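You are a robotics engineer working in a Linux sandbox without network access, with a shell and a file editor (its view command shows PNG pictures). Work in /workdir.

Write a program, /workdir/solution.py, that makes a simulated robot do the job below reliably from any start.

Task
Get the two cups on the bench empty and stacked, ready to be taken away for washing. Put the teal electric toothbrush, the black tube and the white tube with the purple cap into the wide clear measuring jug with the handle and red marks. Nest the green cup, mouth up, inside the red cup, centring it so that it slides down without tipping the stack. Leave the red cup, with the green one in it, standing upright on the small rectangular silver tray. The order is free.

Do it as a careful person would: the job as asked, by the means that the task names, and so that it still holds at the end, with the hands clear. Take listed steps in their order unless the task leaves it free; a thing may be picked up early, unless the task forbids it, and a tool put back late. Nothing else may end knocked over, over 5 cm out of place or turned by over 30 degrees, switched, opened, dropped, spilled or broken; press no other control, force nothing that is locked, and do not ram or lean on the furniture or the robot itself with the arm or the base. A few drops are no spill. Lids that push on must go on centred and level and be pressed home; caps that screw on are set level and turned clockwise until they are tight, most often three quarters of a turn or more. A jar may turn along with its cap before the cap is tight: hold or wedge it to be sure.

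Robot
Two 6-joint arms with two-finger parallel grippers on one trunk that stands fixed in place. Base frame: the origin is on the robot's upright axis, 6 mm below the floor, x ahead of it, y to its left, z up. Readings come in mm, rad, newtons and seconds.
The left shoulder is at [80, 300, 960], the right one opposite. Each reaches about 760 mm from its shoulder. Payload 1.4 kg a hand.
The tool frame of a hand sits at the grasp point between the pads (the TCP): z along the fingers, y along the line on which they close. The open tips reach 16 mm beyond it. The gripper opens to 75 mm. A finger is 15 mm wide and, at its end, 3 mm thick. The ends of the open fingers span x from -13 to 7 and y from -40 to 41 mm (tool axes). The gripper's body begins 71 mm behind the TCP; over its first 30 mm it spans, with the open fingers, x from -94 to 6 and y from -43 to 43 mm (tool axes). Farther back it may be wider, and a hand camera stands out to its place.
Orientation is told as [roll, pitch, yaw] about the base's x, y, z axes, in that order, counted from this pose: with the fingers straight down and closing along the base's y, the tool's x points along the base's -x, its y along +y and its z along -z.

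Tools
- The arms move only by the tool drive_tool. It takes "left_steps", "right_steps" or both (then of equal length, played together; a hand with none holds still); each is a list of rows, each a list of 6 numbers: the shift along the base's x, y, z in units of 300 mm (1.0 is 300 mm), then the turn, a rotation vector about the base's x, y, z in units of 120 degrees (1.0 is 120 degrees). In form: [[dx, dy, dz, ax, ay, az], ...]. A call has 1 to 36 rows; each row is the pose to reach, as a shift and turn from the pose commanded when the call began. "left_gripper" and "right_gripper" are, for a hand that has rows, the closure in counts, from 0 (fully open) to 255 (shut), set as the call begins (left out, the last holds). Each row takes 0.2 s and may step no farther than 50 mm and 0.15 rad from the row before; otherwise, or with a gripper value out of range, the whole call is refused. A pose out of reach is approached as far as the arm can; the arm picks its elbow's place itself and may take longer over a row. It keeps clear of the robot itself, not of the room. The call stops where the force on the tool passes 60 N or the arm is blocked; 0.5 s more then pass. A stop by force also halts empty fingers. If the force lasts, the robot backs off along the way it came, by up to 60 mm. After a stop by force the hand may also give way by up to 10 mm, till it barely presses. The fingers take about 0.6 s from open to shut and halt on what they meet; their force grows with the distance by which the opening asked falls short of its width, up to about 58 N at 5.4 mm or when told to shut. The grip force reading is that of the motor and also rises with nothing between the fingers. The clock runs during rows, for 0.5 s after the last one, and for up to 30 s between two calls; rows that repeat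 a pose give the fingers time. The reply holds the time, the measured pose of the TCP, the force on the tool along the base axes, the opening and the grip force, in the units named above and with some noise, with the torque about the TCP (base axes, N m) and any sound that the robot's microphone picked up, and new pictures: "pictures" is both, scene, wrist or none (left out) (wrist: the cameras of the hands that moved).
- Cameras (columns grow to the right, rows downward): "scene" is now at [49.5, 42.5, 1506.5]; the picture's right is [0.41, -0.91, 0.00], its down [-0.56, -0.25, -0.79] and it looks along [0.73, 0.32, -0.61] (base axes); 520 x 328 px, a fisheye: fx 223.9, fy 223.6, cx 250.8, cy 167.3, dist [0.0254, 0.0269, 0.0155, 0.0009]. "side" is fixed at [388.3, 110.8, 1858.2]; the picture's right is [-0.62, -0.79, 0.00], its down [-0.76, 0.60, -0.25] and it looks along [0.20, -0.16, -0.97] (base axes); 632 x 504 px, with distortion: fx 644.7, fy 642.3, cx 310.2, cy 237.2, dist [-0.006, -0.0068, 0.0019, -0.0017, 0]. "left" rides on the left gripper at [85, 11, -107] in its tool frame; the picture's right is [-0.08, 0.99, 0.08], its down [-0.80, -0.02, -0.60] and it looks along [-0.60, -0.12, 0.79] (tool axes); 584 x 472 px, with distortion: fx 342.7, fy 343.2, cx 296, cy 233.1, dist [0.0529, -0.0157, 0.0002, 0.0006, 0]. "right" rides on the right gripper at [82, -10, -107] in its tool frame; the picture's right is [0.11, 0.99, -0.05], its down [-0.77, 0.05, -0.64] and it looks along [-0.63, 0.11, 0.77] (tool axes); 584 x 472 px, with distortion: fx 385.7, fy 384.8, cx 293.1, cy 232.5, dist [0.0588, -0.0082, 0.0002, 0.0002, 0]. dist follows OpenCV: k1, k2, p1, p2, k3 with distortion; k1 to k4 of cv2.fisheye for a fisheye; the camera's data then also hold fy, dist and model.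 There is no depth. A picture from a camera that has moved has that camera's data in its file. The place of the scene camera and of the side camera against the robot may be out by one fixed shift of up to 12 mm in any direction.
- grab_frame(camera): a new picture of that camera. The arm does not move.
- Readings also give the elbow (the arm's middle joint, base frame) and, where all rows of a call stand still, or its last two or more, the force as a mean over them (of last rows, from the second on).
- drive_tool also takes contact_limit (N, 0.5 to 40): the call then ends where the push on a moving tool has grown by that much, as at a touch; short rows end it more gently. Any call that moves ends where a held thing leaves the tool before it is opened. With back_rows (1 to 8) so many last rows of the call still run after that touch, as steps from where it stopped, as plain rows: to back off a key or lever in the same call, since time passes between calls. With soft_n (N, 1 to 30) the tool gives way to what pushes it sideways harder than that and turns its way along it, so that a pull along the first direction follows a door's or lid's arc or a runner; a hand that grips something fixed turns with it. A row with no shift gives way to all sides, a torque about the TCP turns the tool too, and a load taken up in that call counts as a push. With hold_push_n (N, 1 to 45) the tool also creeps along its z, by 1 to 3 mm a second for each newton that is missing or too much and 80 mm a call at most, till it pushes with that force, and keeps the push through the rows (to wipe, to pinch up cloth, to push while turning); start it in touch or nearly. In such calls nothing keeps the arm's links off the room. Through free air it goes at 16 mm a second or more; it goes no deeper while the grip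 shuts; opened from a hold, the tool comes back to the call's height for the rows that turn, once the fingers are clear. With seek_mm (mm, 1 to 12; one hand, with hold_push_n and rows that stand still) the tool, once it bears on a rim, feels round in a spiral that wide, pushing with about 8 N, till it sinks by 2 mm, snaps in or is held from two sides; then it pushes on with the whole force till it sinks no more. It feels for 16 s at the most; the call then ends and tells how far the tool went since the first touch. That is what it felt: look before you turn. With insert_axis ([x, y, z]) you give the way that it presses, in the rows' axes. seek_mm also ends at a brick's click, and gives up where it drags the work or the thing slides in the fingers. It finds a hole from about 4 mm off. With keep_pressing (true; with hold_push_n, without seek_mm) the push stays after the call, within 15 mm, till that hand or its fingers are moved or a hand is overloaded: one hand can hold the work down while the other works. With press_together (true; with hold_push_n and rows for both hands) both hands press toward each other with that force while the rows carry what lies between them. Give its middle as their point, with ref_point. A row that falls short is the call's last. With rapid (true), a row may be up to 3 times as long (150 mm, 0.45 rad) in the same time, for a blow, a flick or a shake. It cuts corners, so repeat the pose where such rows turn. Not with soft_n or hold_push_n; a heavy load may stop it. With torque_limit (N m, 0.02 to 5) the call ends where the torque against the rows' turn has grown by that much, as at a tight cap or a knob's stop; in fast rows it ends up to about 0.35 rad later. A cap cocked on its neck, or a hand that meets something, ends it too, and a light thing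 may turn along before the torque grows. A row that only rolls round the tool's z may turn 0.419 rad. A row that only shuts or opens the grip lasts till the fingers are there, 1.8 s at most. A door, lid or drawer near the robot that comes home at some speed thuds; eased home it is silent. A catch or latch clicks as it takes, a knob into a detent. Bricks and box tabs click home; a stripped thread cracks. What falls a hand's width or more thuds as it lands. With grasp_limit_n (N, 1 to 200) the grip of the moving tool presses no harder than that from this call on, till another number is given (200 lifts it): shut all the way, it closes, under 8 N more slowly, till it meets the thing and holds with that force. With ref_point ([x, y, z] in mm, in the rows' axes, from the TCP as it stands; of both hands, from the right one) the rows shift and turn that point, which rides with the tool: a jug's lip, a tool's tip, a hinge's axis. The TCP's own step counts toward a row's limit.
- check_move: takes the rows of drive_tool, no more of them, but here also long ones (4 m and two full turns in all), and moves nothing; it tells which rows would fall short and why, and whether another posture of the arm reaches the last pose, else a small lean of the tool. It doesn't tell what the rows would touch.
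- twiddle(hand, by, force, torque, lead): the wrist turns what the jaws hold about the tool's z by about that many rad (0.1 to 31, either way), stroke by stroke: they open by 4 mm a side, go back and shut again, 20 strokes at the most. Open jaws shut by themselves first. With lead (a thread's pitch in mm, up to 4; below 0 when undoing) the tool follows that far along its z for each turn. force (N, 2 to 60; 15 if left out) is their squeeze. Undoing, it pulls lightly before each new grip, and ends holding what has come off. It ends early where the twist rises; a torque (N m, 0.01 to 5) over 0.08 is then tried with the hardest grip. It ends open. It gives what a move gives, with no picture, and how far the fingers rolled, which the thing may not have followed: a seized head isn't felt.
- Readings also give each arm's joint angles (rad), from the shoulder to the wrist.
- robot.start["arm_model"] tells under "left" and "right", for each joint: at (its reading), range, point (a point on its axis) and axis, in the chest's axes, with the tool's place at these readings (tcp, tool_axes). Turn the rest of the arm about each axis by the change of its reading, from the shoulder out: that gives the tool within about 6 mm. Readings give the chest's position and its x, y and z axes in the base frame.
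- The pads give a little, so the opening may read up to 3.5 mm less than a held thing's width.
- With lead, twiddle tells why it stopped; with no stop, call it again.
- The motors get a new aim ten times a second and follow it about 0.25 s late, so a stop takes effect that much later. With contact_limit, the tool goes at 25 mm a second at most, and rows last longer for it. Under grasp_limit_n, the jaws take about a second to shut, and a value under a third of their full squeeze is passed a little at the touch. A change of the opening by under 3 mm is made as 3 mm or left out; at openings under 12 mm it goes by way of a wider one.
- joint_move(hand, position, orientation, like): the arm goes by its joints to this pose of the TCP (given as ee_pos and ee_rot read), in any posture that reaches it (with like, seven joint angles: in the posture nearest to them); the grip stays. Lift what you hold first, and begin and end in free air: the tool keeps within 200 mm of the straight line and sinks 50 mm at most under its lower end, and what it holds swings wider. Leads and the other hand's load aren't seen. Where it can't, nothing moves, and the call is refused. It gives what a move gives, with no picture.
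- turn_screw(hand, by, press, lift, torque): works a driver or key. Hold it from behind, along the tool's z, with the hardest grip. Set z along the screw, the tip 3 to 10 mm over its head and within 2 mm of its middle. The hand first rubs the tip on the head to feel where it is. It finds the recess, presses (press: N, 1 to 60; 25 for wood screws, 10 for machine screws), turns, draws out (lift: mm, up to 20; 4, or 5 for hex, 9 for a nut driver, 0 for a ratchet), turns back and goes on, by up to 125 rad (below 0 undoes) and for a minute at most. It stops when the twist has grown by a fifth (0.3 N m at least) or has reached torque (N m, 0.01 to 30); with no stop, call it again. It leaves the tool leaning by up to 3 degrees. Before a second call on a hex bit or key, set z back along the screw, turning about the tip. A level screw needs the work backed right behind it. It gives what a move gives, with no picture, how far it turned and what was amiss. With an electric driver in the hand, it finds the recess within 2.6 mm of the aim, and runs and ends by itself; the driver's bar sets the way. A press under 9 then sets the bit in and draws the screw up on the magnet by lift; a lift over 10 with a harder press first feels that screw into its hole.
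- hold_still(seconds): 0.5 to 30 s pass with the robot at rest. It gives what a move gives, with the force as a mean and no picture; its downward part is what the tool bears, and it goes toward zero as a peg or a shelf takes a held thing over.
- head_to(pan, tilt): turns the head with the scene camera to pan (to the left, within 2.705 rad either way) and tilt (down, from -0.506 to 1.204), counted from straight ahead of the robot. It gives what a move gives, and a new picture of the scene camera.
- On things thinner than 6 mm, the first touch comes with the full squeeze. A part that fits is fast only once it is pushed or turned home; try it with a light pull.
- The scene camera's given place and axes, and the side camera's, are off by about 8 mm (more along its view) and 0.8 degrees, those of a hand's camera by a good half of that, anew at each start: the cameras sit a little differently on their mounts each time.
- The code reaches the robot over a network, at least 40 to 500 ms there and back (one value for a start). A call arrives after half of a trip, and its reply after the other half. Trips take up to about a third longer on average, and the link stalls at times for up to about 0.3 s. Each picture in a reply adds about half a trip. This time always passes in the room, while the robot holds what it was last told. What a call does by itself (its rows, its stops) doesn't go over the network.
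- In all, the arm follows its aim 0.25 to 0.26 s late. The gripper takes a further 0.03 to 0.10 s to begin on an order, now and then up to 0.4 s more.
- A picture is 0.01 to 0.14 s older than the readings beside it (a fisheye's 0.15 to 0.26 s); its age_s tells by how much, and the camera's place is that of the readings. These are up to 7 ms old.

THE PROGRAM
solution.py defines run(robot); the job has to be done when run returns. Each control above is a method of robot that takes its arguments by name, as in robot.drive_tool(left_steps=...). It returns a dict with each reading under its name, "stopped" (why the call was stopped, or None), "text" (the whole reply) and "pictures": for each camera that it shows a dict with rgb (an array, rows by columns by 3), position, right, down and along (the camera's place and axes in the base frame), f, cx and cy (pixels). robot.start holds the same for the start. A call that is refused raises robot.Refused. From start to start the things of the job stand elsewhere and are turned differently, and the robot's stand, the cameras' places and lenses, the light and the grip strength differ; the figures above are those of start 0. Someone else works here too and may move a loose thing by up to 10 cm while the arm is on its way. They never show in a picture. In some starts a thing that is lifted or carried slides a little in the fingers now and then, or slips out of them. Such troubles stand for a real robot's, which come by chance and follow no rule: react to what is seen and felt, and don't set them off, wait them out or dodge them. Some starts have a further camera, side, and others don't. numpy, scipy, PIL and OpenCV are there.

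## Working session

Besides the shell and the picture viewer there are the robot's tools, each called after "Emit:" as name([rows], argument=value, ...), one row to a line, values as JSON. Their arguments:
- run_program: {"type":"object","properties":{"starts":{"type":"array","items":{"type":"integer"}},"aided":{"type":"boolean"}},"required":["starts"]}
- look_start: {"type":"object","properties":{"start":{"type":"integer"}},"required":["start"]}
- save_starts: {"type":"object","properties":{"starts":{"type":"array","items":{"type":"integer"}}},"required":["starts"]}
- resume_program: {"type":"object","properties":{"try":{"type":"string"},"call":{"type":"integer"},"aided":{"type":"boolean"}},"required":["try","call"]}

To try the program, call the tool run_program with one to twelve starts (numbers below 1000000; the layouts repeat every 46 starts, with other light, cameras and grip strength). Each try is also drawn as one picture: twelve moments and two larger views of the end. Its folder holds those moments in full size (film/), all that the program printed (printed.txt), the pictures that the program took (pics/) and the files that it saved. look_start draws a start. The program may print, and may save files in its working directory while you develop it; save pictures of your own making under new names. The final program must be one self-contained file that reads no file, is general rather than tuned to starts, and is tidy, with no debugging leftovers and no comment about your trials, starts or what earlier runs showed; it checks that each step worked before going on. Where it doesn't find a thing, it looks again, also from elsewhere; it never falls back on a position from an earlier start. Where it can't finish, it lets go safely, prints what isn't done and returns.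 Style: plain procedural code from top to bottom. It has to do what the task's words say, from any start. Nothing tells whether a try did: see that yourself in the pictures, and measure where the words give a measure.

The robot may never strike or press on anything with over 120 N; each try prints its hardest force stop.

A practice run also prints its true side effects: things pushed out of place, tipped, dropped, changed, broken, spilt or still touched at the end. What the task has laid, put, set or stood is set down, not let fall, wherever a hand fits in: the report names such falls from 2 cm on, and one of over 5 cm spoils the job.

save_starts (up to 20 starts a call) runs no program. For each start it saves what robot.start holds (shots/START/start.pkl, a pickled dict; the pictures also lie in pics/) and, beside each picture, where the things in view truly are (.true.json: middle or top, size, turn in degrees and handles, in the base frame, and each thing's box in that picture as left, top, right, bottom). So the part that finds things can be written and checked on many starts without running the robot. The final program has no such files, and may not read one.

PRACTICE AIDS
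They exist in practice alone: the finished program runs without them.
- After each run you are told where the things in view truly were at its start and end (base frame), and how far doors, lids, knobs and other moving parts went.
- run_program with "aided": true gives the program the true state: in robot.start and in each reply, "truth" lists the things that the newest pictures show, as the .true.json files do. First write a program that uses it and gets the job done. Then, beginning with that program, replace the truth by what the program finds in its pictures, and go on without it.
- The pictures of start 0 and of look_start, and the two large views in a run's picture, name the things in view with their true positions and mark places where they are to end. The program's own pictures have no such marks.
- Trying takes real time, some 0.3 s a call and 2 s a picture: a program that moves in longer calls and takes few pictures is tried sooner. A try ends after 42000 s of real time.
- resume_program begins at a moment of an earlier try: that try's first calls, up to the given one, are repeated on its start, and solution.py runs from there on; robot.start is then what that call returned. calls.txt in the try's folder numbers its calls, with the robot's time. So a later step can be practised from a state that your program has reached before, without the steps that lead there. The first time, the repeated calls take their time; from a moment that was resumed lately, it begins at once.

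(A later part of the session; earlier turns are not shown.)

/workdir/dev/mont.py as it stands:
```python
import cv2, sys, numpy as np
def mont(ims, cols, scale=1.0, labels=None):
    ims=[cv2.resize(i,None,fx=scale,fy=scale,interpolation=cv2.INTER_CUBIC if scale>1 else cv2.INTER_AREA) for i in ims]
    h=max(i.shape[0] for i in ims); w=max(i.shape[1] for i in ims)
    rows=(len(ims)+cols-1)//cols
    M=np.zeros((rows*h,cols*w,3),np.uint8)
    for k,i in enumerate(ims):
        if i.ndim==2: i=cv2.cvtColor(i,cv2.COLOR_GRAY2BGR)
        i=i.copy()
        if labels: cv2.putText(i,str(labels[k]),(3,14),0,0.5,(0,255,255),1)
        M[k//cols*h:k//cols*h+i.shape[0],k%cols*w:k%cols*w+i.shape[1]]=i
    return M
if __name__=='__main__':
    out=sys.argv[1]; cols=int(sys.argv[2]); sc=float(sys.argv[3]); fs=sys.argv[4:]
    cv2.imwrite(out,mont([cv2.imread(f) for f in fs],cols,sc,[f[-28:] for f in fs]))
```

```bash
cd /workdir && cat parts/5*.py parts/6*.py
```

```text
# ---------------------------------------------------------------- planning

def skin(corners, spacing):
    """Points all over a piece that has eight corners."""
    grid = corners.reshape(2, 2, 2, 3)
    for axis in range(3):
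        low, high = np.moveaxis(grid, axis, 0)
        grid = np.linspace(low, high, 1 + max(round(norm(high - low).max() / spacing), 1), axis=axis)
    outside = np.ones(grid.shape[:3], bool)
    outside[1:-1, 1:-1, 1:-1] = False
    return grid[outside]


def hand_balls(gap):
    """The hand as small balls: their centres in the tool frame, and their radii."""
    skins = [skin(piece, spacing) for piece, spacing in zip(hand_pieces(gap), [4, 4, 9, 9] + [16] * 6)]
    return np.concatenate(skins), np.repeat([0, 0, 2, 2] + [8] * 6, [len(points) for points in skins])


def arm_balls(hand, joints):
    """Centres of the large balls that cover an arm from the hand up."""
    points, tool = links_at(hand, joints), tool_at(hand, joints)
    on_hand = np.array([[-10, 0, -20], [-60, 0, -70], [60, 0, -110], [0, 0, -80], [-48, 0, -130]])
    links = [np.linspace(points[..., k + 1, :], points[..., k, :], count, False, axis=-2)
             for k, count in ((2, 2), (1, 5), (0, 4))]
    return np.concatenate([apply(tool, on_hand)] + links, -2)


def clearance(points, radii, names):
    """The least gap between a set of balls and the bench or the named things; it may be one of many sets."""
    gaps = np.minimum(points[..., 2] - room["bench"], radii + FAR)
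    for name in names:
        offsets = points - on_axis(poses[name], height(name) / 2)
        near = np.einsum("...i,...i", offsets, offsets) < (90 + FAR + radii) ** 2
        gaps[near] = np.minimum(gaps[near], gap_to(name, poses[name], points[near]))
    return (gaps - radii).min(-1)


def others(name):
    return [other for other in poses if other != name]


def arm_clearance(hand, joints, other_joints):
    """For each posture of an arm, its least gap with its load to the things and to the other arm's postures."""
    arm = arms[hand]
    points, radii = hand_balls(arm["gap"])
    if arm["held"]:
        load = np.concatenate([ring(arm["held"], z, 16) for z in np.linspace(0, height(arm["held"]), 12)])
        points, radii = np.r_[points, apply(np.linalg.inv(arm["hold"]), load)], np.r_[radii, np.zeros(len(load))]
    balls = arm_balls(hand, joints)
    other_balls = arm_balls(OTHER[hand], other_joints).reshape(-1, 3)
    return np.min([clearance(apply(tool_at(hand, joints), points), radii, others(arm["held"])),
                   clearance(balls[:, 5:], ARM_RADIUS, others(arm["held"])),
                   KDTree(other_balls).query(balls)[0].min(1) - 2 * ARM_RADIUS - 15,
                   norm(balls[..., :2]).min(1) - ARM_RADIUS - TRUNK_RADIUS], 0)


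def joint_line(start, end, step):
    return np.linspace(start, end, 2 + int(norm((end - start) * JOINT_LEVER) / step))


def waypoints(hand, goal):
    """The present posture, the goal and detours between them; and the cost of going from each to each.

    With a load, a way costs more the farther the load could fall.
    """
    arm = arms[hand]
    line = forward(hand, np.linspace(arm["joints"], goal, 9))
    lines = [shift(up * UP) @ line[::2] for up in (0, 40, 90, 150, 220)]
    if arm["held"]:
        levels = lowest(arm["held"], line @ np.linalg.inv(arm["hold"]))[:, None]
        lines += [shift((level - levels) * UP) @ line for level in levels[[0, -1]]]
    line = np.concatenate(lines)
    inward = unit(([60, 300 * HANDS[hand], 0] - line[:, :3, 3]) * [1, 1, 0])
    detours = inverse(hand, np.array([shift(back * inward) @ line for back in (0, 50, 110, 190)]))
    nodes = np.r_[[arm["joints"], goal], detours[joint_room(detours) > 0.04]]
    lengths = norm((nodes[:, None] - nodes) * JOINT_LEVER)
    if arm["held"]:
        loads = tool_at(hand, nodes) @ np.linalg.inv(arm["hold"])
        falls = lowest(arm["held"], loads) - room["bench"] * (loads[:, 0, 3] > room["front"])
        risks = ramp(falls, 35, 90) + 3 * ramp(falls, 90, 600)
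        lengths *= 1 + 3 * (risks[:, None] + risks)
    return nodes, 60 + lengths


def route(hand, goal):
    """Postures through which the arm gets to the goal with room to spare, or None."""
    nodes, costs = waypoints(hand, goal)
    least = min(arm_clearance(hand, nodes[:1], arms[OTHER[hand]]["joints"])[0] - 2, 0)
    checked = set()
    while len(checked) < 2000:
        totals, following = dijkstra(costs, indices=1, return_predecessors=True)
        if totals[0] > 1e5:
            break
        path = [0]
        while path[-1] != 1:
            path.append(following[path[-1]])
        legs = set(zip(path, path[1:])) - checked
        if not legs:
            return nodes[path[1:]]
        for i, j in legs:
            gaps = arm_clearance(hand, joint_line(nodes[i], nodes[j], 15)[1:], arms[OTHER[hand]]["joints"])
            blocked = gaps.min() < (least if i == 0 else 0)
            costs[i, j] = costs[j, i] = costs[i, j] + 400 * (ramp(gaps, 35, 0) ** 3).sum() + 1e5 * blocked
            checked |= {(i, j), (j, i)}
    return None


def viewpoints(hand, name, pose, other_joints, eyes):
    """Postures, one after another, from which an arm sees a thing at this pose well, and not as these eyes do."""
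    points = on_axis(pose, np.array([0.15, 0.5, 1]) * height(name))
    point = points[1]
    heading, pitch, roll, reach = np.array(list(itertools.product(
        range(-120, 121, 10), range(35, 80, 10), range(0, 360, 30), (290, 340, 400, 470, 550, 640, 740)))).T
    cameras = shift(point) @ pointing(heading, pitch, roll) @ shift(-reach[:, None] * UP) @ turn("x", -PAST_FINGERS)
    joints = joints_for(hand, cameras @ np.linalg.inv(arms[hand]["mount"]))
    balls = arm_balls(hand, joints)[:, :7]
    usable = (joint_room(joints) > 0.08) & (balls[..., 2].min(1) > room["bench"] + 170)
    usable &= (np.abs(balls[..., 1]).max(1) < 520) & (balls[..., 0].min(1) > 180) & (reach > 2 * height(name) - 50)
    joints, places = joints[usable], cameras[usable, :3, 3]
    sight = np.linspace(points[:, None], places, 20, axis=2)
    past_arm = KDTree(arm_balls(OTHER[hand], other_joints[-1])[1:]).query(sight)[0].min(2) - ARM_RADIUS
    past_things = clearance(sight[:, :, 1:], 0, set(poses) - {name, container_at(name, pose), *CLEAR})
    costs = 100 * ramp(arm_clearance(hand, joints, other_joints), 45, 0)
    costs += 1.5 * (ramp(past_things, 20, 0) + ramp(past_arm, 20, -10)).mean(0)

    def knowledge(eye):
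        ray = unit(eye - point)
        return (np.eye(3) - ray[..., None] * ray[..., None, :]) / (300 ** 2 + norm(eye - point)[..., None, None] ** 2)

    known = sum((knowledge(eye) for eye in eyes), np.eye(3) / 2000 ** 2)
    for _ in range(min(len(joints), 6)):
        doubt = np.trace(np.linalg.inv(known + knowledge(places)), axis1=1, axis2=2)
        best = np.argmin(costs + np.log(doubt) + 0.05 * norm(joints - arms[hand]["joints"]))
        yield joints[best]
        known += knowledge(places[best])
        costs += ramp(norm(unit(places - point) - unit(places[best] - point)), 0.6, 0.1)


def holds(name):
    """Ways to hold a thing: the tool's pose in its frame, the width between the fingers, and a cost."""
    found = []
    for pitch in range(30, 76 if name in CUPS else 101, 5):
        sine, cosine = np.sin(np.radians(pitch)), np.cos(np.radians(pitch))
        if name in CUPS:
            # The inner finger spans a chord of the rim; the outer one meets the wall at the chord's middle.
            radius = half_axes(name, height(name))[0]
            taper = (radius - SECTIONS[name][1][1]) / height(name)
            depth = min(PINCH_DEPTH[name], 40 * cosine / sine)
            chord = 10 * cosine + depth * sine / cosine
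            width = WALL[name] + chord ** 2 / (8 * radius)
            ahead, z = chord / 2 - 16 * sine - 6 * cosine, height(name) - depth + 4 * sine + 16 * cosine
            found += [(shift([ahead, side * (radius - width / 2), z]) @ turn("x", -side * taper) @ pointing(0, pitch),
                       width, (max(pitch - 50, 0) / 12) ** 2) for side in (1, -1)]
        else:
            for z, heading, cost in GRIPS[name]:
                if name == BRUSH and (BRUSH_HEAD - z) * (sine - cosine) < 22:
                    cost += 5  # the fingers would touch its head
                tips = z - 16 * max(cosine, 0) - 4 * sine
                width = 2 * (half_axes(name, z)[0] if heading else half_axes(name, tips)[1])
                found.append((shift(z * UP) @ pointing(heading, pitch), width, cost))
    return found


def spins(name):
    """Turns about its axis that leave a thing (nearly) alike, each with a cost."""
    if name in TUBES:
        angles = np.array([0, -8, 8, -16, 16, -26, 26])
        return turn("z", np.radians(np.r_[angles, angles + 180])), np.tile(angles / 10, 2) ** 2
    return turn("z", np.radians(np.arange(0, 360, 8))), np.zeros(45)


def opening(width, spare):
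    return min(width + spare, FULL_GAP)


def container_at(name, pose):
    """The cup, jug or tray in which the lower end of a thing with this pose is, or None."""
    low = on_axis(pose, [0 if pose[2, 2] > 0 else height(name)])
    for other in CONTAINERS[CONTAINERS.index(name) + 1 if name in CONTAINERS else 0:]:
        if other in poses:
            x, y, z = apply(np.linalg.inv(poses[other]), low)[0]
            length, width = half_axes(other, height(other))
            within = max(abs(x) / length, abs(y) / width) if other == TRAY else np.hypot(x, y) / width
            if within < 1 and -15 < z < height(other):
                return other
    return None


def lifted(hand, name, pose):
    """A thing's pose, or each of several like ones, raised clear of what it stands in or on."""
    first = pose.reshape(-1, 4, 4)[0]
    container = container_at(name, first)
    rim = poses[container][2, 3] + height(container) if container else room["bench"] + 10
    place = shift(pose[..., :3, 3])
    raised = shift(pose[..., :3, 3] * [1, 1, 0] + (rim + 20 + first[2, 3] - lowest(name, first)) * UP)
    if name == WHITE and container == JUG:
        # The hand must be steep to reach into the jug, but flatter to reach above it: so the tube goes in aslant.
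        outward = turn("z", np.arctan2(first[1, 3] - 300 * HANDS[hand], first[0, 3]))
        raised = raised @ outward @ turn("y", -0.3) @ outward.T
    return raised @ np.linalg.inv(place) @ pose


def tightness(gaps):
    return np.where(gaps > 0.5, 12 / np.maximum(gaps, 0.5), np.inf)


def own_tightness(name, hold, width):
    """How narrowly the open hand passes the thing itself on its way to this hold, or to each of several."""
    points, radii = hand_balls(opening(width, GRASP_SPARE))
    ways = np.array([hold @ shift(-back * UP) for back in (0, 20, 60)])
    return tightness((gap_to(name, np.eye(4), apply(ways, points)) - radii).min((0, -1)))


def access_costs(name, hand, hold, gap, places, thinning):
    """How awkward it is to hold a thing at each of these poses, with the ways back and up; infinite if it can't be."""
    tools = places @ hold
    ways = np.array([tools, tools @ STANDOFF, lifted(hand, name, places) @ hold])
    spare = joint_room(joints_for(hand, ways)).min(0)
    usable = spare > 0.015
    costs = np.where(usable, 0.15 / np.maximum(spare, 0.015) + 10 * ramp(spare, 0.08, 0), np.inf)
    points, radii = (values[::thinning] for values in hand_balls(gap))
    ways = np.array([tools, (2 * tools + ways[1]) / 3, ways[1], (2 * tools + ways[2]) / 3])
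    costs[usable] += tightness(clearance(apply(ways[:, usable], points), radii, others(name)).min(0))
    return costs


def best_access(name, hand, hold, gap, places, costs):
    """The least cost of holding a thing at any of these poses, with that pose's own cost, and its number."""
    bounds = costs + access_costs(name, hand, hold, gap, places, 11)
    best = (np.inf, 0)
    for some in np.array_split(np.argsort(bounds), 1 + len(bounds) // 12):
        if bounds[some[0]] < best[0] - 0.3:
            best = min(best, *zip(costs[some] + access_costs(name, hand, hold, gap, places[some], 1), some))
    return best


def spots_in_jug(name):
    """Spots on the jug's floor for a thing, each with the least gap there once all that is to come is in too."""
    to_come = [name] + [other for other in CONTENTS if other != name and not is_done(other)]
    angles = np.radians(np.arange(0, 360, 12))
    spots = np.concatenate([shift(poses[JUG][:3, 3]) @ turn("z", angles) @ shift([0, reach, FLOOR[JUG]])
                            for reach in (16, 20, 24)])
    feet = spots[:, :3, 3]
    free = clearance(feet[:, None] + np.arange(30, 220, 8)[:, None] * UP, 0, set(poses) - set(to_come))
    choices = list(zip(np.ix_(*[range(len(feet))] * len(to_come)), [SECTIONS[other][1][1] for other in to_come]))
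    gaps = [free[spot] - radius for spot, radius in choices]
    gaps += [norm(feet[a] - feet[b]) - r - s for (a, r), (b, s) in itertools.combinations(choices, 2)]
    return spots, np.min(np.broadcast_arrays(*gaps), 0).reshape(len(feet), -1).max(1)


def goals(name):
    """Poses at which a thing may be let go so that it ends where it belongs, each with a cost."""
    if name == RED:
        along = np.arange(-24, 25, 8)
        spots, costs = poses[TRAY] @ shift(box(along, [0], [FLOOR[TRAY]])), (along / 22) ** 2
    elif name == GREEN:
        spots, costs = poses[RED] @ shift([FLOOR[RED] * UP]), np.zeros(1)
    else:
        spots, gaps = spots_in_jug(name)
        roomy = gaps > gaps.max() - 4
        spots, costs = spots[roomy], gaps.max() - gaps[roomy]
    falls = np.array(FALLS.get(name, [0]))[:, None, None]
    turns, turn_costs = spins(name)
    targets = shift(falls[..., None] * UP) @ spots[:, None] @ turns
    return targets.reshape(-1, 4, 4), ((falls / 9) ** 3 + costs[:, None] + 0.2 * turn_costs).ravel()


def is_done(name):
    seat = SEATS[name]
    if name not in poses or container_at(name, poses[name]) != seat:
        return False
    rise = poses[name][2, 3] - poses[seat][2, 3] - FLOOR[seat]
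    return name in CONTENTS or tilt(poses[name]) < 6 and rise < SEATED[name]


def best_pick(name, hand, hold, width):
    """The cost of taking a thing with this hold, and the spin about its axis at which that goes best."""
    turns, costs = spins(name)
    costs = costs * max(width / 15, 1) + own_tightness(name, turns @ hold if name in TUBES else hold, width)
    cost, best = best_access(name, hand, hold, opening(width, GRASP_SPARE), poses[name] @ turns, costs)
    return cost, turns[best]


def best_place(name, hand, hold, width, targets, costs):
    """The cost of setting down a thing so held, and the target at which that goes best."""
    cost, best = best_access(name, hand, hold, opening(width, RELEASE_SPARE), targets, costs)
    return cost, targets[best]


def free_spots(name):
    """Spots on the bench, amid the things but well away from each, that are near to both arms."""
    spots = box(np.arange(*SEARCH_AREA[:2], 25), np.arange(*SEARCH_AREA[2:], 25), [room["bench"]])
    rims = spots[:, None] + ring(name, 0, 8)
    usable = (Delaunay(room["feet"]).find_simplex(rims[..., :2]) >= 0).all(1)
    for other in others(name):
        column = spots[:, None] + np.arange(5, 200, 15)[:, None] * UP
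        usable &= gap_to(other, poses[other], column).min(1) > half_axes(name, 0)[0] + 25
    spots = spots[usable]
    return spots[np.argsort(np.hypot(spots[:, 0] - 60, np.abs(spots[:, 1]) + 300))[:24]]


def stops_at(name, spots):
    """Poses in which a thing may be stood at these spots, each with a cost."""
    turns, costs = spins(name)
    return (spots[:, None] @ turns).reshape(-1, 4, 4), np.tile(costs, len(spots))


def plan_move(name):
    """The best way to bring a thing to its place, or else to a stop from which it can be brought there."""
    targets = goals(name)
    options = [(hand, hold, width) for hand in HANDS for hold, width, _ in holds(name)]
    hold_costs = np.array([cost for _ in HANDS for _, _, cost in holds(name)])
    picks = np.array([best_pick(name, *option)[0] for option in options])
    places = np.array([best_place(name, *option, *targets)[0] for option in options])
    totals, stop = hold_costs + picks + places, None
    spots = free_spots(name)
    if len(spots) and totals.min() > picks.min() + places.min() + STOP_COST:
        turns, turn_costs = spins(name)
        stops = (shift(spots[:, None]) @ standing(name, 0)[::2]).reshape(-1, 4, 4)
        spun = stops[:, None] @ turns[turn_costs == 0]
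        there = np.array([access_costs(name, hand, hold, opening(width, GRASP_SPARE), spun, 11).min(1)
                          for hand, hold, width in options]) + hold_costs[:, None]
        onward = places + [own_tightness(name, hold, width) for _, hold, width in options]
        detours = picks[:, None] + there + STOP_COST + (there + onward[:, None]).min(0)
        if detours.min() < totals.min():
            totals, stop = detours.min(1), stops_at(name, stops[[detours.min(0).argmin()]])
    hand, hold, width = options[totals.argmin()]
    return {"cost": totals.min(), "hand": hand, "hold": best_pick(name, hand, hold, width)[1] @ hold, "width": width,
            "stop": stop}


# ---------------------------------------------------------------- moving

def read(reply):
    for hand, arm in arms.items():
        told = shift(reply[f"{hand}_ee_pos"])
        told[:3, :3] = Rotation.from_euler("xyz", reply[f"{hand}_ee_rot"]).as_matrix() * [-1, 1, -1]
        arm["joints"], arm["gap"] = inverse(hand, told), reply[f"{hand}_finger_gap"]
        if arm["held"]:
            poses[arm["held"]] = tool_now(hand) @ np.linalg.inv(arm["hold"])


def unload(hand):
    """Note that a hand's thing has left it, and now rests on what was below it."""
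    name = arms[hand]["held"]
    arms[hand].update(held=None, lead=LEAD)
    poses[name][2, 3] = room["bench"]
    seat = container_at(name, poses[name])
    if seat:
        poses[name][2, 3] = poses[seat][2, 3] + FLOOR[seat]


def drive(robot, hand, path, **options):
    """Send an arm through these joint readings, one to a row, and check that it got through with its load."""
    arm = arms[hand]
    for first in range(0, len(path), 36):
        rows, began = [], arm["aim"]
        for joints in path[first:first + 36]:
            for state in ("way", "push"):
                arm[state] = np.clip(arm[state] + (joints - arm["goal"]) / 0.003, -1, 1)
            lead = ((1 - arm["push"]) * arm["lead"][0] + (1 + arm["push"]) * arm["lead"][1]) / 2
            arm["goal"], arm["aim"] = joints, forward(hand, joints + lead)
            step = step_between(began, arm["aim"])
            rows.append(np.r_[step[3:] / 300, np.degrees(step[:3]) / 120].tolist())
        try:
            reply = robot.drive_tool(**{f"{hand}_steps": rows}, **options)
        except robot.Refused as refusal:
            arm.update(goal=arm["joints"], aim=began)
            raise Trouble(f"the {hand} arm: {refusal}") from refusal
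        read(reply)
        stopped = reply["stopped"] or ("out of reach" if "out of reach" in reply["text"] else "")
        if stopped:
            arm.update(goal=arm["joints"], aim=forward(hand, arm["joints"]))
        for holder in HANDS:
            name = arms[holder]["held"]
            if name and (arms[holder]["gap"] < EMPTY_GAP or "left the tool" in stopped):
                unload(holder)
                unsure.add(name)
                raise Trouble(f"the {name} slipped out of the fingers")
        if stopped:
            raise Trouble(f"the {hand} arm: {stopped}")


def eased(start, end, speed):
    """Shares of the way between two postures, one to a row, with a soft start and end; speed is in mm a row."""
    count = 3 + int(1.6 * norm((end - start) * JOINT_LEVER) / speed)
    return (1 - np.cos(np.linspace(0, np.pi, count)[1:, None])) / 2


def swing(robot, hand, postures):
    """Go by the joints through these postures, which lie in free air."""
    arm = arms[hand]
    corners = [arm["goal"], *postures]
    speed = 24 if arm["held"] else 27
    path = [start + (end - start) * eased(start, end, speed) for start, end in zip(corners, corners[1:])]
    drive(robot, hand, [*np.concatenate(path), corners[-1], corners[-1]])
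    miss = step_between(forward(hand, arm["goal"]), forward(hand, arm["joints"]))
    if norm(miss[3:]) > 9 and not arm["held"]:  # a stop has left the robot's command elsewhere than reckoned
        arm["aim"] = nudged(arm["aim"], 0.8 * miss)
        drive(robot, hand, [arm["goal"]] * 3)


def travel(robot, hand, goal):
    """Go to a posture round whatever is in the way."""
    postures = route(hand, goal)
    if postures is None:
        raise Trouble(f"the {hand} arm finds no free way")
    swing(robot, hand, postures)


def settle(robot, hand, tolerance=1.2):
    """Correct the command until the soft joints have got to their goal. Tells whether they are free to get there."""
    arm = arms[hand]
    point, lead = np.linalg.inv(arm["hold"]) if arm["held"] else np.eye(4), arm["lead"]
    for tries in range(7):
        off = distance(forward(hand, arm["goal"]) @ point, forward(hand, arm["joints"]) @ point)
        if off < tolerance + 0.2 * tries or off > 20 or tries == 6:
            break
        miss = np.clip(arm["goal"] - arm["joints"], -0.01, 0.01)
        arm["lead"] = arm["lead"] + 0.6 * miss * [ramp(-arm["push"], -2, 1), ramp(arm["push"], -2, 1)]
        arm["push"] = np.where(np.abs(miss) * JOINT_LEVER > 0.7, np.sign(miss), arm["push"] / 2)
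        drive(robot, hand, [arm["goal"]] * 3)
    if off > 7:
        arm["lead"] = lead
    return off <= 7


def straight_path(hand, tool, speed=14):
    start = tool_at(hand, arms[hand]["goal"])
    shares = eased(arms[hand]["goal"], joints_for(hand, tool), speed)
    return joints_for(hand, np.array([nudged(start, step) for step in shares * step_between(start, tool)]))


def glide(robot, hand, tool, speed=14):
    """Take the tool to this pose along a straight line."""
    path = straight_path(hand, tool, speed)
    if joint_room(path).min() < -0.02:
        raise Trouble(f"the {hand} arm can't reach")
    drive(robot, hand, [*path, path[-1], path[-1]])


def set_fingers(robot, hand, gap, force=200):
    if abs(gap - arms[hand]["gap"]) > 2:
        counts = round(255 * (1 - gap / FULL_GAP))
        drive(robot, hand, [arms[hand]["goal"]] * 7, grasp_limit_n=force, **{f"{hand}_gripper": counts})


def draw_back(robot, hand):
    """Loosen a hand's fingers, take it out of the tight place where it worked, and open it wide."""
    arm = arms[hand]
    set_fingers(robot, hand, opening(arm["gap"], RELEASE_SPARE))
    tool = tool_now(hand)
    paths = [straight_path(hand, shift(up * UP) @ tool @ shift(-back * UP))
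             for back, up in ((60, 0), (55, 20), (40, 40), (20, 55), (0, 60), (30, 0))]
    paths = [path for path in paths if joint_room(path[2:]).min() > -0.02]
    if paths:
        gaps = [arm_clearance(hand, path, arms[OTHER[hand]]["joints"]) for path in paths]
        drive(robot, hand, paths[np.argmin([np.exp(-gap / 5).mean() for gap in gaps])])
    points, radii = hand_balls(FULL_GAP)
    if clearance(apply(tool_now(hand), points), radii, poses) < 6:
        travel(robot, hand, posture(hand, HOME))
    set_fingers(robot, hand, FULL_GAP)
```

```bash
cd /workdir && cat parts/7*.py
```

```text
# ---------------------------------------------------------------- keeping track of the things

def snap(robot, hand):
    return make_view(hand, robot.grab_frame(camera=hand)["pictures"][hand])


def look(robot, hands=HANDS):
    return [situate(develop(snap(robot, hand))) for hand in hands]


def upright(name, pose):
    """The upright pose with the same middle."""
    foot = on_axis(pose, height(name) / 2) - height(name) / 2 * UP
    return shift(foot) @ turn("z", np.arctan2(pose[1, 0], pose[0, 0]))


def fit_resting(name, starts, views, slide):
    """Fit a thing that is not held. It is taken to stand upright unless leaning fits clearly better."""
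    rise = green_rise(views) if name == GREEN and RED not in unsure else None
    if rise is not None:
        return poses[RED] @ shift((FLOOR[RED] + rise) * UP), 1.0
    pose, score = best_fit(name, starts, views, resting_freedom(name, slide, 0 if name in CLEAR else slide))
    if score and name not in CLEAR and tilt(pose) < 15:
        plumb, plumb_score = best_fit(name, [upright(name, pose), upright(name, starts[0])], views,
                                      resting_freedom(name, slide))
        if plumb_score > 0.85 * score:
            pose, score = plumb, plumb_score
    return pose, score * (1.4 if score and container_at(name, pose) == JUG else 1)  # the jug's wall dims the colours


def locate(name, views, area):
    """Seek a thing all over an area: standing or, unless it is plainly found so, leaning or lying."""
    z = room["bench"] + (5 if name in (BRUSH, BLACK) else 0)
    starts = search(name, views, standing(name, z), area) + ([poses[name]] if name in poses else [])
    pose, score = fit_resting(name, starts, views, 6)
    for attitudes in [leaning(z + 8)] * (name in CONTENTS) + [lying(name)] * (name not in CLEAR):
        if score < SURE[name] + 0.15:
            starts = [start @ turn("z", spin) for start in search(name, views, attitudes, area, 3)
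                      for spin in ((0, 1, 2) if name in TUBES else (0,))]
            pose, score = max((pose, score), fit_resting(name, starts, views, 8), key=lambda result: result[1])
    if score > SURE[name]:
        if name in poses and distance(pose, poses[name]) > 10:
            unsure.update(other for other in loose() if other in poses and container_at(other, poses[other]) == name)
        poses[name] = pose
        unsure.discard(name)
        if name == JUG:
            poses[HANDLE] = find_handle(views)


def survey(robot):
    """Calibrate the arms from a round of pictures by each, and find the bench and the things in them."""
    views = []
    for hand, arm in arms.items():
        own = []
        for named in SURVEY:
            swing(robot, hand, [posture(hand, named)])
            own.append(snap(robot, hand))
        swing(robot, hand, [posture(hand, HOME)])
        arm["gains"] = white_balance(own)
        views += [develop(view) for view in own]
        arm["camera_offset"] = find_camera_offset(own)
        arm["mount"] = camera_mount(own[0])
    if calibrate(views) < LEAST_MEETING:
        raise Trouble("the arms can't be calibrated")
    views = [situate(view) for view in views]
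    starts = [start for z in BENCH_HEIGHTS for start in search(RED, views[::2], standing(RED, z), SEARCH_AREA, 1)]
    pose, score = best_fit(RED, starts, views, resting_freedom(RED, 10, rise=10))
    if score < SURE[RED]:
        raise Trouble(f"the {RED} can't be found")
    room["bench"] = pose[2, 3]
    for name in THINGS:
        locate(name, views, SEARCH_AREA)
    room["feet"] = np.concatenate([apply(poses[name], ring(name, 0, 8))[:, :2] for name in others(HANDLE)])
    room["front"] = room["feet"][:, 0].min()


def watch(robot, hand, name, pose, coming=(), eyes=()):
    """Bring one arm to view after view of a thing at this pose, out of the way of the other arm's coming postures."""
    corners = [arms[OTHER[hand]]["joints"], *coming]
    other_joints = np.concatenate([np.linspace(a, b, 6) for a, b in zip(corners, corners[1:] + corners[-1:])])
    routes = (route(hand, joints) for joints in viewpoints(hand, name, pose, other_joints, eyes))
    for postures in itertools.islice((postures for postures in routes if postures is not None), 2):
        swing(robot, hand, postures)
        yield look(robot, [hand])[0]


def look_round(robot, name):
    """Views of the place where a thing was last seen, from several sides, by the hands that are free."""
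    views = []
    for hand in HANDS:
        if not arms[hand]["held"] and name in poses:
            views += watch(robot, hand, name, poses[name], eyes=[view["pose"][:3, 3] for view in views])
    return views


def look_everywhere(robot):
    """Views of the whole bench by the hands that are free, from higher up each time."""
    views = []
    for hand, named in itertools.product(HANDS, SURVEY):
        joints = posture(hand, np.add(named, np.array([-8, 0, 12, 0, -2, 0]) * min(troubles.total() + 1, 5)))
        postures = None if arms[hand]["held"] or joint_room(joints) < 0.03 else route(hand, joints)
        if postures is not None:
            swing(robot, hand, postures)
            views += look(robot, [hand])
    return views


def surroundings(name):
    return np.repeat(poses[name][:2, 3], 2) + [-160, 160, -160, 160]


def find_again(robot, name):
    """Look for a thing round where it was, and then everywhere."""
    views = []
    if name in poses:
        views = look(robot) + look_round(robot, name)
        check_things(views)
        area = surroundings(name)
        for other in THINGS:
            if other in unsure:
                locate(other, views, area)
    if name in unsure:
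        locate(name, views + look_everywhere(robot), SEARCH_AREA)
    if name in unsure:
        troubles[name] += 2
        raise Trouble(f"the {name} can't be found")


def shown_length(name, views):
    """How much of a thing's outline these views show."""
    found = [measure_outline(name, poses[name], view, cover(view, name), 0) for view in views]
    return sum(one[4] for one in found if one)


def loose():
    """The things that are neither held nor given up."""
    return [name for name in THINGS if troubles[name] < PATIENCE and all(arm["held"] != name for arm in arms.values())]


def check_things(views, wanted=()):
    """Mark the things that are not where they were. The wanted ones must show, and their poses are refitted."""
    for name in loose():
        if name not in unsure and (name in wanted or shown_length(name, views) > 300):
            pose, score = fit_resting(name, [poses[name]], views, 2.5)
            if name in wanted and name in CLEAR:  # chance edges can make it seem to be still there
                starts = search(name, views, standing(name, room["bench"]), surroundings(name))
                rival, rival_score = fit_resting(name, starts, views, 6)
                if rival_score > score + 0.04:
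                    pose, score = rival, rival_score
            moved = distance(pose, poses[name]) > (18 if name == JUG else 12)
            if moved or score < SURE[name] * (1 if name in wanted else 0.85):
                unsure.add(name)
            elif name in wanted:
                if name == JUG:
                    poses[HANDLE] = pose @ np.linalg.inv(poses[JUG]) @ poses[HANDLE]
                poses[name] = pose


def confirm(views, wanted=()):
    check_things(views, wanted)
    missing = [name for name in loose() if name in unsure]
    if missing:
        raise Trouble("not seen where expected: " + ", ".join(missing))


# ---------------------------------------------------------------- the job

def arrive(robot, hand, tools, name, pose):
    """Bring a hand to the first of these tool poses, and take pictures of a thing at this pose with both hands."""
    postures = joints_for(hand, np.array(tools))
    eye = (tools[0] @ arms[hand]["mount"])[:3, 3]
    watched = watch(robot, OTHER[hand], name, pose, [*postures, postures[0]], [eye])
    before = next(watched, None)
    if before is None:
        raise Trouble(f"the {OTHER[hand]} arm finds no place to watch from")
    confirm([before])
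    travel(robot, hand, postures[0])
    return look(robot) + list(watched)


def pick_up(robot, name, plan):
    """Take hold of a thing and lift it clear."""
    hand, hold, width = plan["hand"], plan["hold"], plan["width"]
    arm = arms[hand]
    planned = poses[name] @ hold
    set_fingers(robot, hand, opening(width, GRASP_SPARE))
    tools = [planned @ STANDOFF, planned, lifted(hand, name, poses[name]) @ hold]
    confirm(arrive(robot, hand, tools, name, poses[name]), [name])
    glide(robot, hand, poses[name] @ hold @ shift(-28 * UP))
    settle(robot, hand, 2)
    confirm(look(robot), [name])
    glide(robot, hand, poses[name] @ hold, 10)
    if not settle(robot, hand):
        unsure.add(name)
        raise Trouble(f"the {hand} hand can't get at the {name}")
    set_fingers(robot, hand, 0, GRIP_FORCE[name])
    if not max(width - 25, EMPTY_GAP) < arm["gap"] < width + 15:
        unsure.add(name)
        raise Trouble(f"the fingers missed the {name}")
    arm.update(held=name, hold=np.linalg.inv(poses[name]) @ tool_now(hand), stop=plan["stop"], lead=LEAD + LOAD_LEAD,
               taken=tool_now(hand), raised=lifted(hand, name, poses[name]) @ hold)
    glide(robot, hand, arm["raised"])
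    settle(robot, hand, 5)
    check_hold(hand, look(robot), 0.05)


def check_hold(hand, views, margin):
    """Refit how the held thing sits in the hand, if that betters the score by the margin. Tells whether it does."""
    arm = arms[hand]
    name, tool = arm["held"], tool_now(hand)
    old_score = fit(name, poses[name], views, np.zeros((1, 6)))[1]
    slips = [(0, 0)] if old_score > SURE[name] + 0.2 else itertools.product((0, -0.12, 0.12, -0.25, 0.25), (0, 10))
    starts = [shift(-sunk * UP) @ tool @ turn("y", angle) @ np.linalg.inv(arm["hold"]) for angle, sunk in slips]
    pose, score = best_fit(name, starts, views, held_freedom(poses[name], tool))
    hold = np.linalg.inv(pose) @ tool
    if score < max(SURE[name], old_score + margin) or on_axis(hold, 14)[2] > height(name) + 3:
        return False
    poses[name], arm["hold"] = pose, hold
    return True


def let_go(robot, hand):
    unload(hand)
    draw_back(robot, hand)


def put_back(robot, hand):
    """Return the held thing to where it was taken from."""
    arm = arms[hand]
    travel(robot, hand, joints_for(hand, arm["raised"]))
    settle(robot, hand)
    glide(robot, hand, arm["taken"], 8)
    unsure.add(arm["held"])
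    let_go(robot, hand)


def choose_target(robot, hand):
    """Where to let go of the held thing: at its planned stop or its place, or else at any free spot."""
    arm = arms[hand]
    name = arm["held"]
    for targets in (arm["stop"], goals(name), stops_at(name, shift(free_spots(name)))):
        if targets and len(targets[0]):
            cost, target = best_place(name, hand, arm["hold"], arm["gap"], *targets)
            if np.isfinite(cost):
                return target
    put_back(robot, hand)
    raise Trouble(f"the {name} can't be set down as it is held")


def lower(robot, hand, target):
    """Line the held thing up over its target, and lower it there in stages, checking that it goes in."""
    arm = arms[hand]
    name = arm["held"]
    hover, seat = lifted(hand, name, target), container_at(name, target)
    travel(robot, hand, joints_for(hand, hover @ arm["hold"]))
    for pose, tolerance in ((shift(-8 * UP) @ hover, 1.2), (nudged(hover, step_between(hover, target) * 0.4), 2),
                            (shift(6 * UP) @ target, 2)):
        for _ in range(2):
            glide(robot, hand, pose @ arm["hold"])
            free = settle(robot, hand, tolerance)
            views = look(robot)
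            slid = check_hold(hand, views, 0.1)
            check_things(views)
            if not free or distance(poses[name], pose) > 15 or seat in unsure:
                glide(robot, hand, lifted(hand, name, poses[name]) @ arm["hold"] if container_at(name, poses[name])
                      else hover @ arm["hold"])
                raise Trouble(f"the {name} doesn't go in")
            if not slid:
                break
    glide(robot, hand, shift((0 if name in FALLS and seat else -2) * UP) @ target @ arm["hold"], 5)


def ease_in(robot, hand, target):
    """Loosen the fingers so that the green cup slides home. Where it sticks, take it again and twist it a little."""
    arm = arms[hand]
    width = arm["gap"]
    for _ in range(4):
        set_fingers(robot, hand, opening(width, RELEASE_SPARE))
        rise = green_rise(look(robot))
        if rise is not None and rise < SEATED[GREEN]:
            break
        glide(robot, hand, shift(3 * UP) @ target @ arm["hold"])
        settle(robot, hand)
        set_fingers(robot, hand, 0, GRIP_FORCE[GREEN])
        if arm["gap"] > width + 2:  # the fingers have caught the red rim too
            target = shift(3 * UP) @ target
            continue
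        twisted = target @ turn("z", np.radians([-15, 15]))
        twisted = twisted[joint_room(joints_for(hand, twisted @ arm["hold"])).argmax()]
        for pose in (shift(20 * UP) @ target, shift(20 * UP) @ twisted, twisted):
            settle(robot, hand, 2)
            glide(robot, hand, pose @ arm["hold"], 8)
        target = twisted


def put_down(robot, hand):
    """Carry the held thing over its place, look at both anew, set it down and check that it stays."""
    arm = arms[hand]
    name = arm["held"]
    planned = choose_target(robot, hand)
    seat, hover = container_at(name, planned), lifted(hand, name, planned)
    views = arrive(robot, hand, [hover @ arm["hold"], planned @ arm["hold"]], name, shift(-50 * UP) @ hover)
    check_hold(hand, views, -0.02)
    confirm(views, [seat] + [other for other in CONTENTS if seat == JUG and is_done(other)])
    target = choose_target(robot, hand)
    if distance(planned, target) < 60:
        lower(robot, hand, target)
        if seat == RED:
            ease_in(robot, hand, target)
        let_go(robot, hand)
        check_things(look(robot), [name, RED] if seat == RED else [name])


def attempt(name, step, *arguments):
    """Try a step, and count a failure against the named thing."""
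    try:
        step(*arguments)
    except Trouble as trouble:
        troubles[name] += 1
        print("Trouble:", trouble)


def can_be_done(name):
    """Whether a thing and its seat are still in play; the cups have to be empty, and the red one in place first."""
    if name in CUPS and any(other in poses and container_at(other, poses[other]) == name for other in SEATS):
        return False
    return max(troubles[name], troubles[SEATS[name]]) < PATIENCE and (name != GREEN or is_done(RED))


def next_step(robot):
    """Do the next step of the job. Tells whether there was one."""
    for hand, arm in arms.items():
        if not arm["held"] and arm["gap"] < FULL_GAP - 3:
            attempt(hand, draw_back, robot, hand)
    for name in loose():
        if name in unsure:
            attempt(name, find_again, robot, name)
            return True
    for hand, arm in arms.items():
        if arm["held"]:
            attempt(arm["held"], put_down if can_be_done(arm["held"]) else put_back, robot, hand)
            return troubles[arm["held"]] < 2 * PATIENCE
    for name in SEATS:
        if can_be_done(name) and not is_done(name):
            plan = plan_move(name)
            if np.isfinite(plan["cost"]):
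                troubles[name] += 0.5  # so that nothing is carried to and fro for ever
                attempt(name, pick_up, robot, name, plan)
                return True
    return False


def inspect(robot):
    """Look at the jug and the cups from several sides, and mark what isn't where it should be."""
    for group in ((JUG, *CONTENTS), (RED, GREEN, TRAY)):
        check_things(look_round(robot, group[0]), group)


def begin(robot):
    """Lift both hands well above the bench, and survey it."""
    for named, hand in itertools.product((RAISED, HOME), HANDS):
        swing(robot, hand, [posture(hand, named)])
    survey(robot)


def go_home(robot):
    """Take both hands clear of the things. Each gets two turns, since one may be in the other's way."""
    for hand in (*HANDS, *HANDS):
        postures = route(hand, posture(hand, HOME))
        if postures is not None:
            swing(robot, hand, postures)


def run(robot):
    for record in (poses, troubles, room):
        record.clear()
    unsure.update(THINGS)
    for hand in HANDS:
        arms[hand] = {"way": np.zeros(6), "push": np.zeros(6), "lead": LEAD, "held": None}
        set_errors(hand, np.zeros(len(ERROR_SPREAD)))
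    read(robot.start)
    for hand, arm in arms.items():
        arm.update(goal=arm["joints"], aim=forward(hand, arm["joints"]))

    while "bench" not in room and troubles["bench"] < 3:
        attempt("bench", begin, robot)
    if "bench" in room:
        while next_step(robot):
            while next_step(robot):
                pass
            attempt("bench", inspect, robot)
        attempt("bench", go_home, robot)

    undone = [f"the {name} in the {seat}" for name, seat in SEATS.items() if name in unsure or not is_done(name)]
    print("Not done: " + ", ".join(undone) if undone else "Done.")
```

```bash
cd /workdir && ls dev runs | head -120; cat dev/build.sh dev/off.py dev/sub.py dev/tr.py dev/replay.py
```

```text
dev:
al2.py
ard.py
ba.py
bench.py
bench.sh
build.sh
cal0.py
cal_eval.py
design.py
endcups.py
errfit.py
explore2.py
explore_base.py
fingers.py
fric.py
geo.py
kin.py
lin.py
lint.py
mkcache.py
mont.py
mover.py
moves.py
off.py
plan_test.py
replay.py
route_test.py
scores.py
scores2.py
shape2.py
show.py
slides.py
sub.py
surveys.py
tab.py
tr.py
wrap.py
zoom.py

runs:
003_start0
004_start0
004_start1
004_start2
004_start3
005_start0
005_start1
005_start13
005_start17
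005_start2
005_start24
005_start29
005_start3
005_start34
005_start4
005_start5
005_start7
006_start0
007_start0
008_start0
009_start0
010_start1
010_start2
010_start3
011_start1
011_start2
012_start2
012_start3
013_start0
013_start1
013_start2
013_start3
014_start0
014_start1
015_start1
015_start6
016_start17
016_start2
016_start20
016_start3
016_start4
016_start5
016_start7
016_start8
017_start4
018_start4
019_start10
019_start11
019_start12
019_start13
019_start14
019_start9
020_start10
020_start11
020_start12
020_start13
020_start14
020_start15
020_start16
020_start18
020_start19
020_start21
020_start22
020_start9
021_start11
022_start11
023_start11
024_start11
025_start11
026_start11
027_start11
028_start22
029_start10
029_start11
029_start12
029_start21
029_start23
029_start24
029_start25
#!/bin/bash
# build.sh [final | "python config: _DROP={WHITE:(15,250)};_ONLY=CONTENTS"]
cd /workdir; cat parts/*.py > solution.py; [ "$1" = final ] || sed "s/^#CONFIG/$1/" dev/wrap.py >> solution.py; python3 -c "exec(open('solution.py').read())" && wc -l solution.py
python3 dev/lint.py
import sys,glob,time,pickle,os
sys.path.insert(0,'/workdir/dev')
from mont import mont
exec(compile(''.join(open(f).read() for f in sorted(glob.glob('/workdir/parts/*.py'))),'sol','exec'))
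np.set_printoptions(precision=1,suppress=True,linewidth=180)
TN={BRUSH:'electric toothbrush',BLACK:'face wash tube',WHITE:'hair gel tube',GREEN:'rinse mug',RED:'red cup',JUG:'measuring jug',TRAY:'jewellery tray'}
RUNS=['runs/006_start0']+[f'runs/005_start{s}' for s in(1,2,3,4,5,7,13,17,24,29,34)]
def true_poses(T):
    P={}
    for n,k in TN.items():
        t=T[k];P[n]=shift([*t['centre'][:2],t['foot_top_z'][0]])@turn('z',np.radians(t['yaw']))
    P[JUG]=P[JUG]@shift([-14,0,0]);P[HANDLE]=P[JUG]@shift([HANDLE_REACH,0,0]);return P
def rd(r):
    for h in HANDS:
        p=shift(r[h+'_ee_pos']);p[:3,:3]=Rotation.from_euler('xyz',r[h+'_ee_rot']).as_matrix()@np.diag([-1,1,-1])
        q=r[h+'_joint angles'];s=HANDS[h];u=np.array([-s*q[0],q[1],q[3],q[4],-s*(q[5]-np.pi/2),-s*q[6]]) if os.environ.get('JQ') else inverse(h,p)
        a=arms.setdefault(h,dict(joints=u,way=np.zeros(6),errors=np.zeros(15),camera_offset=np.zeros(3)))
        a.update(way=np.where(abs(u-a['joints'])>.006,np.sign(u-a['joints']),a['way']),joints=u,gap=r[h+'_finger_gap'])
def survey_views(path,dev=True):
    L=pickle.load(open(path+'/log.pkl','rb'));arms.clear();poses.clear();V=[]
    for t,r in L:
        if 'left_ee_pos' in r: rd(r)
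        if t[0]=='survey': V+=[make_view(h,c) for h,c in r['pictures'].items()]
    f=path+'/cal2.pkl'
    if not os.path.exists(f): calibrate(V);pickle.dump({h:arms[h]['errors'] for h in HANDS},open(f,'wb'))
    for h,e in pickle.load(open(f,'rb')).items(): arms[h]['errors']=e;arms[h]['gains']=white_balance([v for v in V if v['hand']==h])
    for v in V: v['pose']=camera_pose(v)
    return [develop(v) for v in V] if dev else V,true_poses({t['name']:t for _,r in L for t in r.get('truth',[])})
def draw(v,P,s=2,crop=None,size=150):
    im=cv2.resize(v['rgb'][...,::-1],None,fx=s,fy=s,interpolation=cv2.INTER_CUBIC)
    for n,p in P.items():
        px,d=project(v,outline(n,p,v['pose'][:3,3])[0]);ok=in_sight(cover(v,n),px,d)
        for q,o in zip(px,ok):
            if abs(q).max()<2000: cv2.circle(im,np.int32(((q+.5)*s-.5)*16),12,(255,255,0) if o else (255,0,255),-1,cv2.LINE_AA,4)
    if crop is not None:
        c=project(v,crop)[0]*s;up=project(v,crop+[0,0,5])[0]*s-c;k=size/200*v['lens'][0,0]*s/project(v,crop)[1]*200/300
        M=cv2.getRotationMatrix2D(tuple(c),np.degrees(np.arctan2(up[0],-up[1])),1/k);M[:,2]+=150-c;M*=1.5
        return cv2.warpAffine(im,M,(450,450),flags=cv2.INTER_CUBIC)
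    return im[::-1,::-1].copy()
def dense_views(st):
    path=f'runs/004_start{st}';L=pickle.load(open(path+'/log.pkl','rb'));arms.clear();poses.clear();V=[]
    for t,r in L[2:]:
        if 'left_ee_pos' in r: rd(r)
        V+=[make_view(h,c) for h,c in r.get('pictures',{}).items() if h in HANDS]
    f=path+'/cal2.pkl'
    if not os.path.exists(f): calibrate(V[::3]);pickle.dump({h:arms[h]['errors'] for h in HANDS},open(f,'wb'))
    for h,e in pickle.load(open(f,'rb')).items(): arms[h]['errors']=e;arms[h]['gains']=white_balance([v for v in V if v['hand']==h])
    for v in V: v['pose']=camera_pose(v)
    return [develop(v) for v in V],true_poses({t['name']:t for _,r in L for t in r.get('truth',[])})
def load_fits(run):
    path=glob.glob(f'/workdir/runs/{run}')[0]
    if not os.path.exists(path+'/fits.pkl'): os.system(f'python3 /workdir/dev/replay.py {run}')
    F=pickle.load(open(path+'/fits.pkl','rb'))
    L=pickle.load(open(path+'/log.pkl','rb'))
    for f in F: f['path']=path;f['log']=L
    return F
def enter(f):
    arms.update(f['arms']);poses.clear();poses.update(f['poses']);room.update(f['room'])
    return [situate(develop({**v,'rgb':cv2.imdecode(f['log'][v['call']][2]['pictures'][v['hand']]['rgb'],-1)})) for v in f['views']]
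def middle(n): return on_axis(poses[n],height(n)/2)
def turned_up(v,im):
    u=v['pose'][2,:2];return np.ascontiguousarray(np.rot90(im,int(round(np.arctan2(-u[0],u[1])/np.pi*2))))
def cached(run):
    f=pickle.load(open(f'/workdir/cache/{run}.pkl','rb'));arms.update(f['arms']);poses.clear();poses.update(f['poses']);room.update(f['room'])
    return [situate(develop(v)) for v in f['views']],true_poses({t['name']:t for t in f['truth'].values()})
CACHED=sorted(os.path.basename(p)[:-4] for p in glob.glob('/workdir/cache/0*.pkl'))
def sub(f,a,b):
    f='/workdir/'+f;s=open(f).read();assert s.count(a)==1,(s.count(a),a);open(f,'w').write(s.replace(a,b))
import re
def repl(f,name,new):
    f='/workdir/'+f;s=open(f).read()
    m=re.search(r'^def '+name+r'\(.*?(?=^def |^# ---|^[A-Z]+ =|\Z)',s,re.S|re.M);new=new.strip('\n');open(f,'w').write(s[:m.start()]+(new+'\n\n\n' if new else '')+s[m.end():])
"""tr.py RUN lo hi [all]: compact trace"""
import sys,re
lo,hi=int(sys.argv[2]),int(sys.argv[3]);c=0;cur=''
for l in open(f'/workdir/runs/{sys.argv[1]}/trace.txt'):
    m=re.match(r'(\d+) \[',l)
    if m: c=int(m[1])
    if '========' in l: cur=l.split('======== ')[1][:5]
    if not lo<=c<=hi: continue
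    if 'fit_resting' in l and len(sys.argv)<5 and cur not in l and float(re.search(r'score (\S+)',l)[1])>.3: continue
    l=re.sub(r' +',' ',l).replace('[ ','[').replace(' ]',']').replace('fit_resting','R').replace('best_fit','H').replace('check_hold','  ').replace(' views ',' v').replace('score ','s').replace('moved ','m')
    print(re.sub(r'(\d\d)\.\d?(?=[] ])',r'\1',re.sub(r' \[\d+\]','',l,count=1)).rstrip()[:200])
"""replay.py RUN [lo hi]: replays the run's own solution.py on its log; stores every fit in RUN/fits.pkl and draws those at calls lo..hi"""
import sys,pickle,os,glob
sys.path.insert(0,'/workdir/dev')
from mont import mont
path=glob.glob(f'/workdir/runs/{sys.argv[1]}')[0];_REPLAY=1
exec(compile(open(path+'/solution.py').read(),'solution.py','exec'))
LOG=pickle.load(open(path+'/log.pkl','rb'))
def _dec(r): return {**r,'pictures':{c:{**p,'rgb':cv2.imdecode(p['rgb'],-1)} for c,p in r['pictures'].items()}}
class Fake:
    Refused=KeyError
    def __init__(s): s.i=0;s.start=_dec(LOG[0][2])
    def __getattr__(s,n):
        def call(**kw):
            s.i+=1;assert LOG[s.i][0]==n,(s.i,n);return _dec(LOG[s.i][2])
        return call
FITS=[];_mv=make_view
def make_view(h,p): v=_mv(h,p);v['call']=len(_LOG)-1;return v
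def _rec(r,n,s,v,*a):
    if not _depth[0] and r[0] is not None: FITS.append(dict(call=len(_LOG)-1,name=n,start=s if np.ndim(s)==2 else s[0],views=[{k:x for k,x in w.items() if k not in('rgb','colours','edges','depth')} for w in v],pose=r[0],score=r[1],poses={k:p.copy() for k,p in poses.items()},truth=dict(_T),g=room.get('_g'),room=dict(room),arms={h:dict(a) for h,a in arms.items()}))
_trace('fit_resting',_rec);_trace('best_fit',_rec)
import io,contextlib
with contextlib.redirect_stdout(io.StringIO()) as out: run(Fake())
pickle.dump(FITS,open(path+'/fits.pkl','wb'));print(path,len(_LOG),len(LOG),len(FITS))
```

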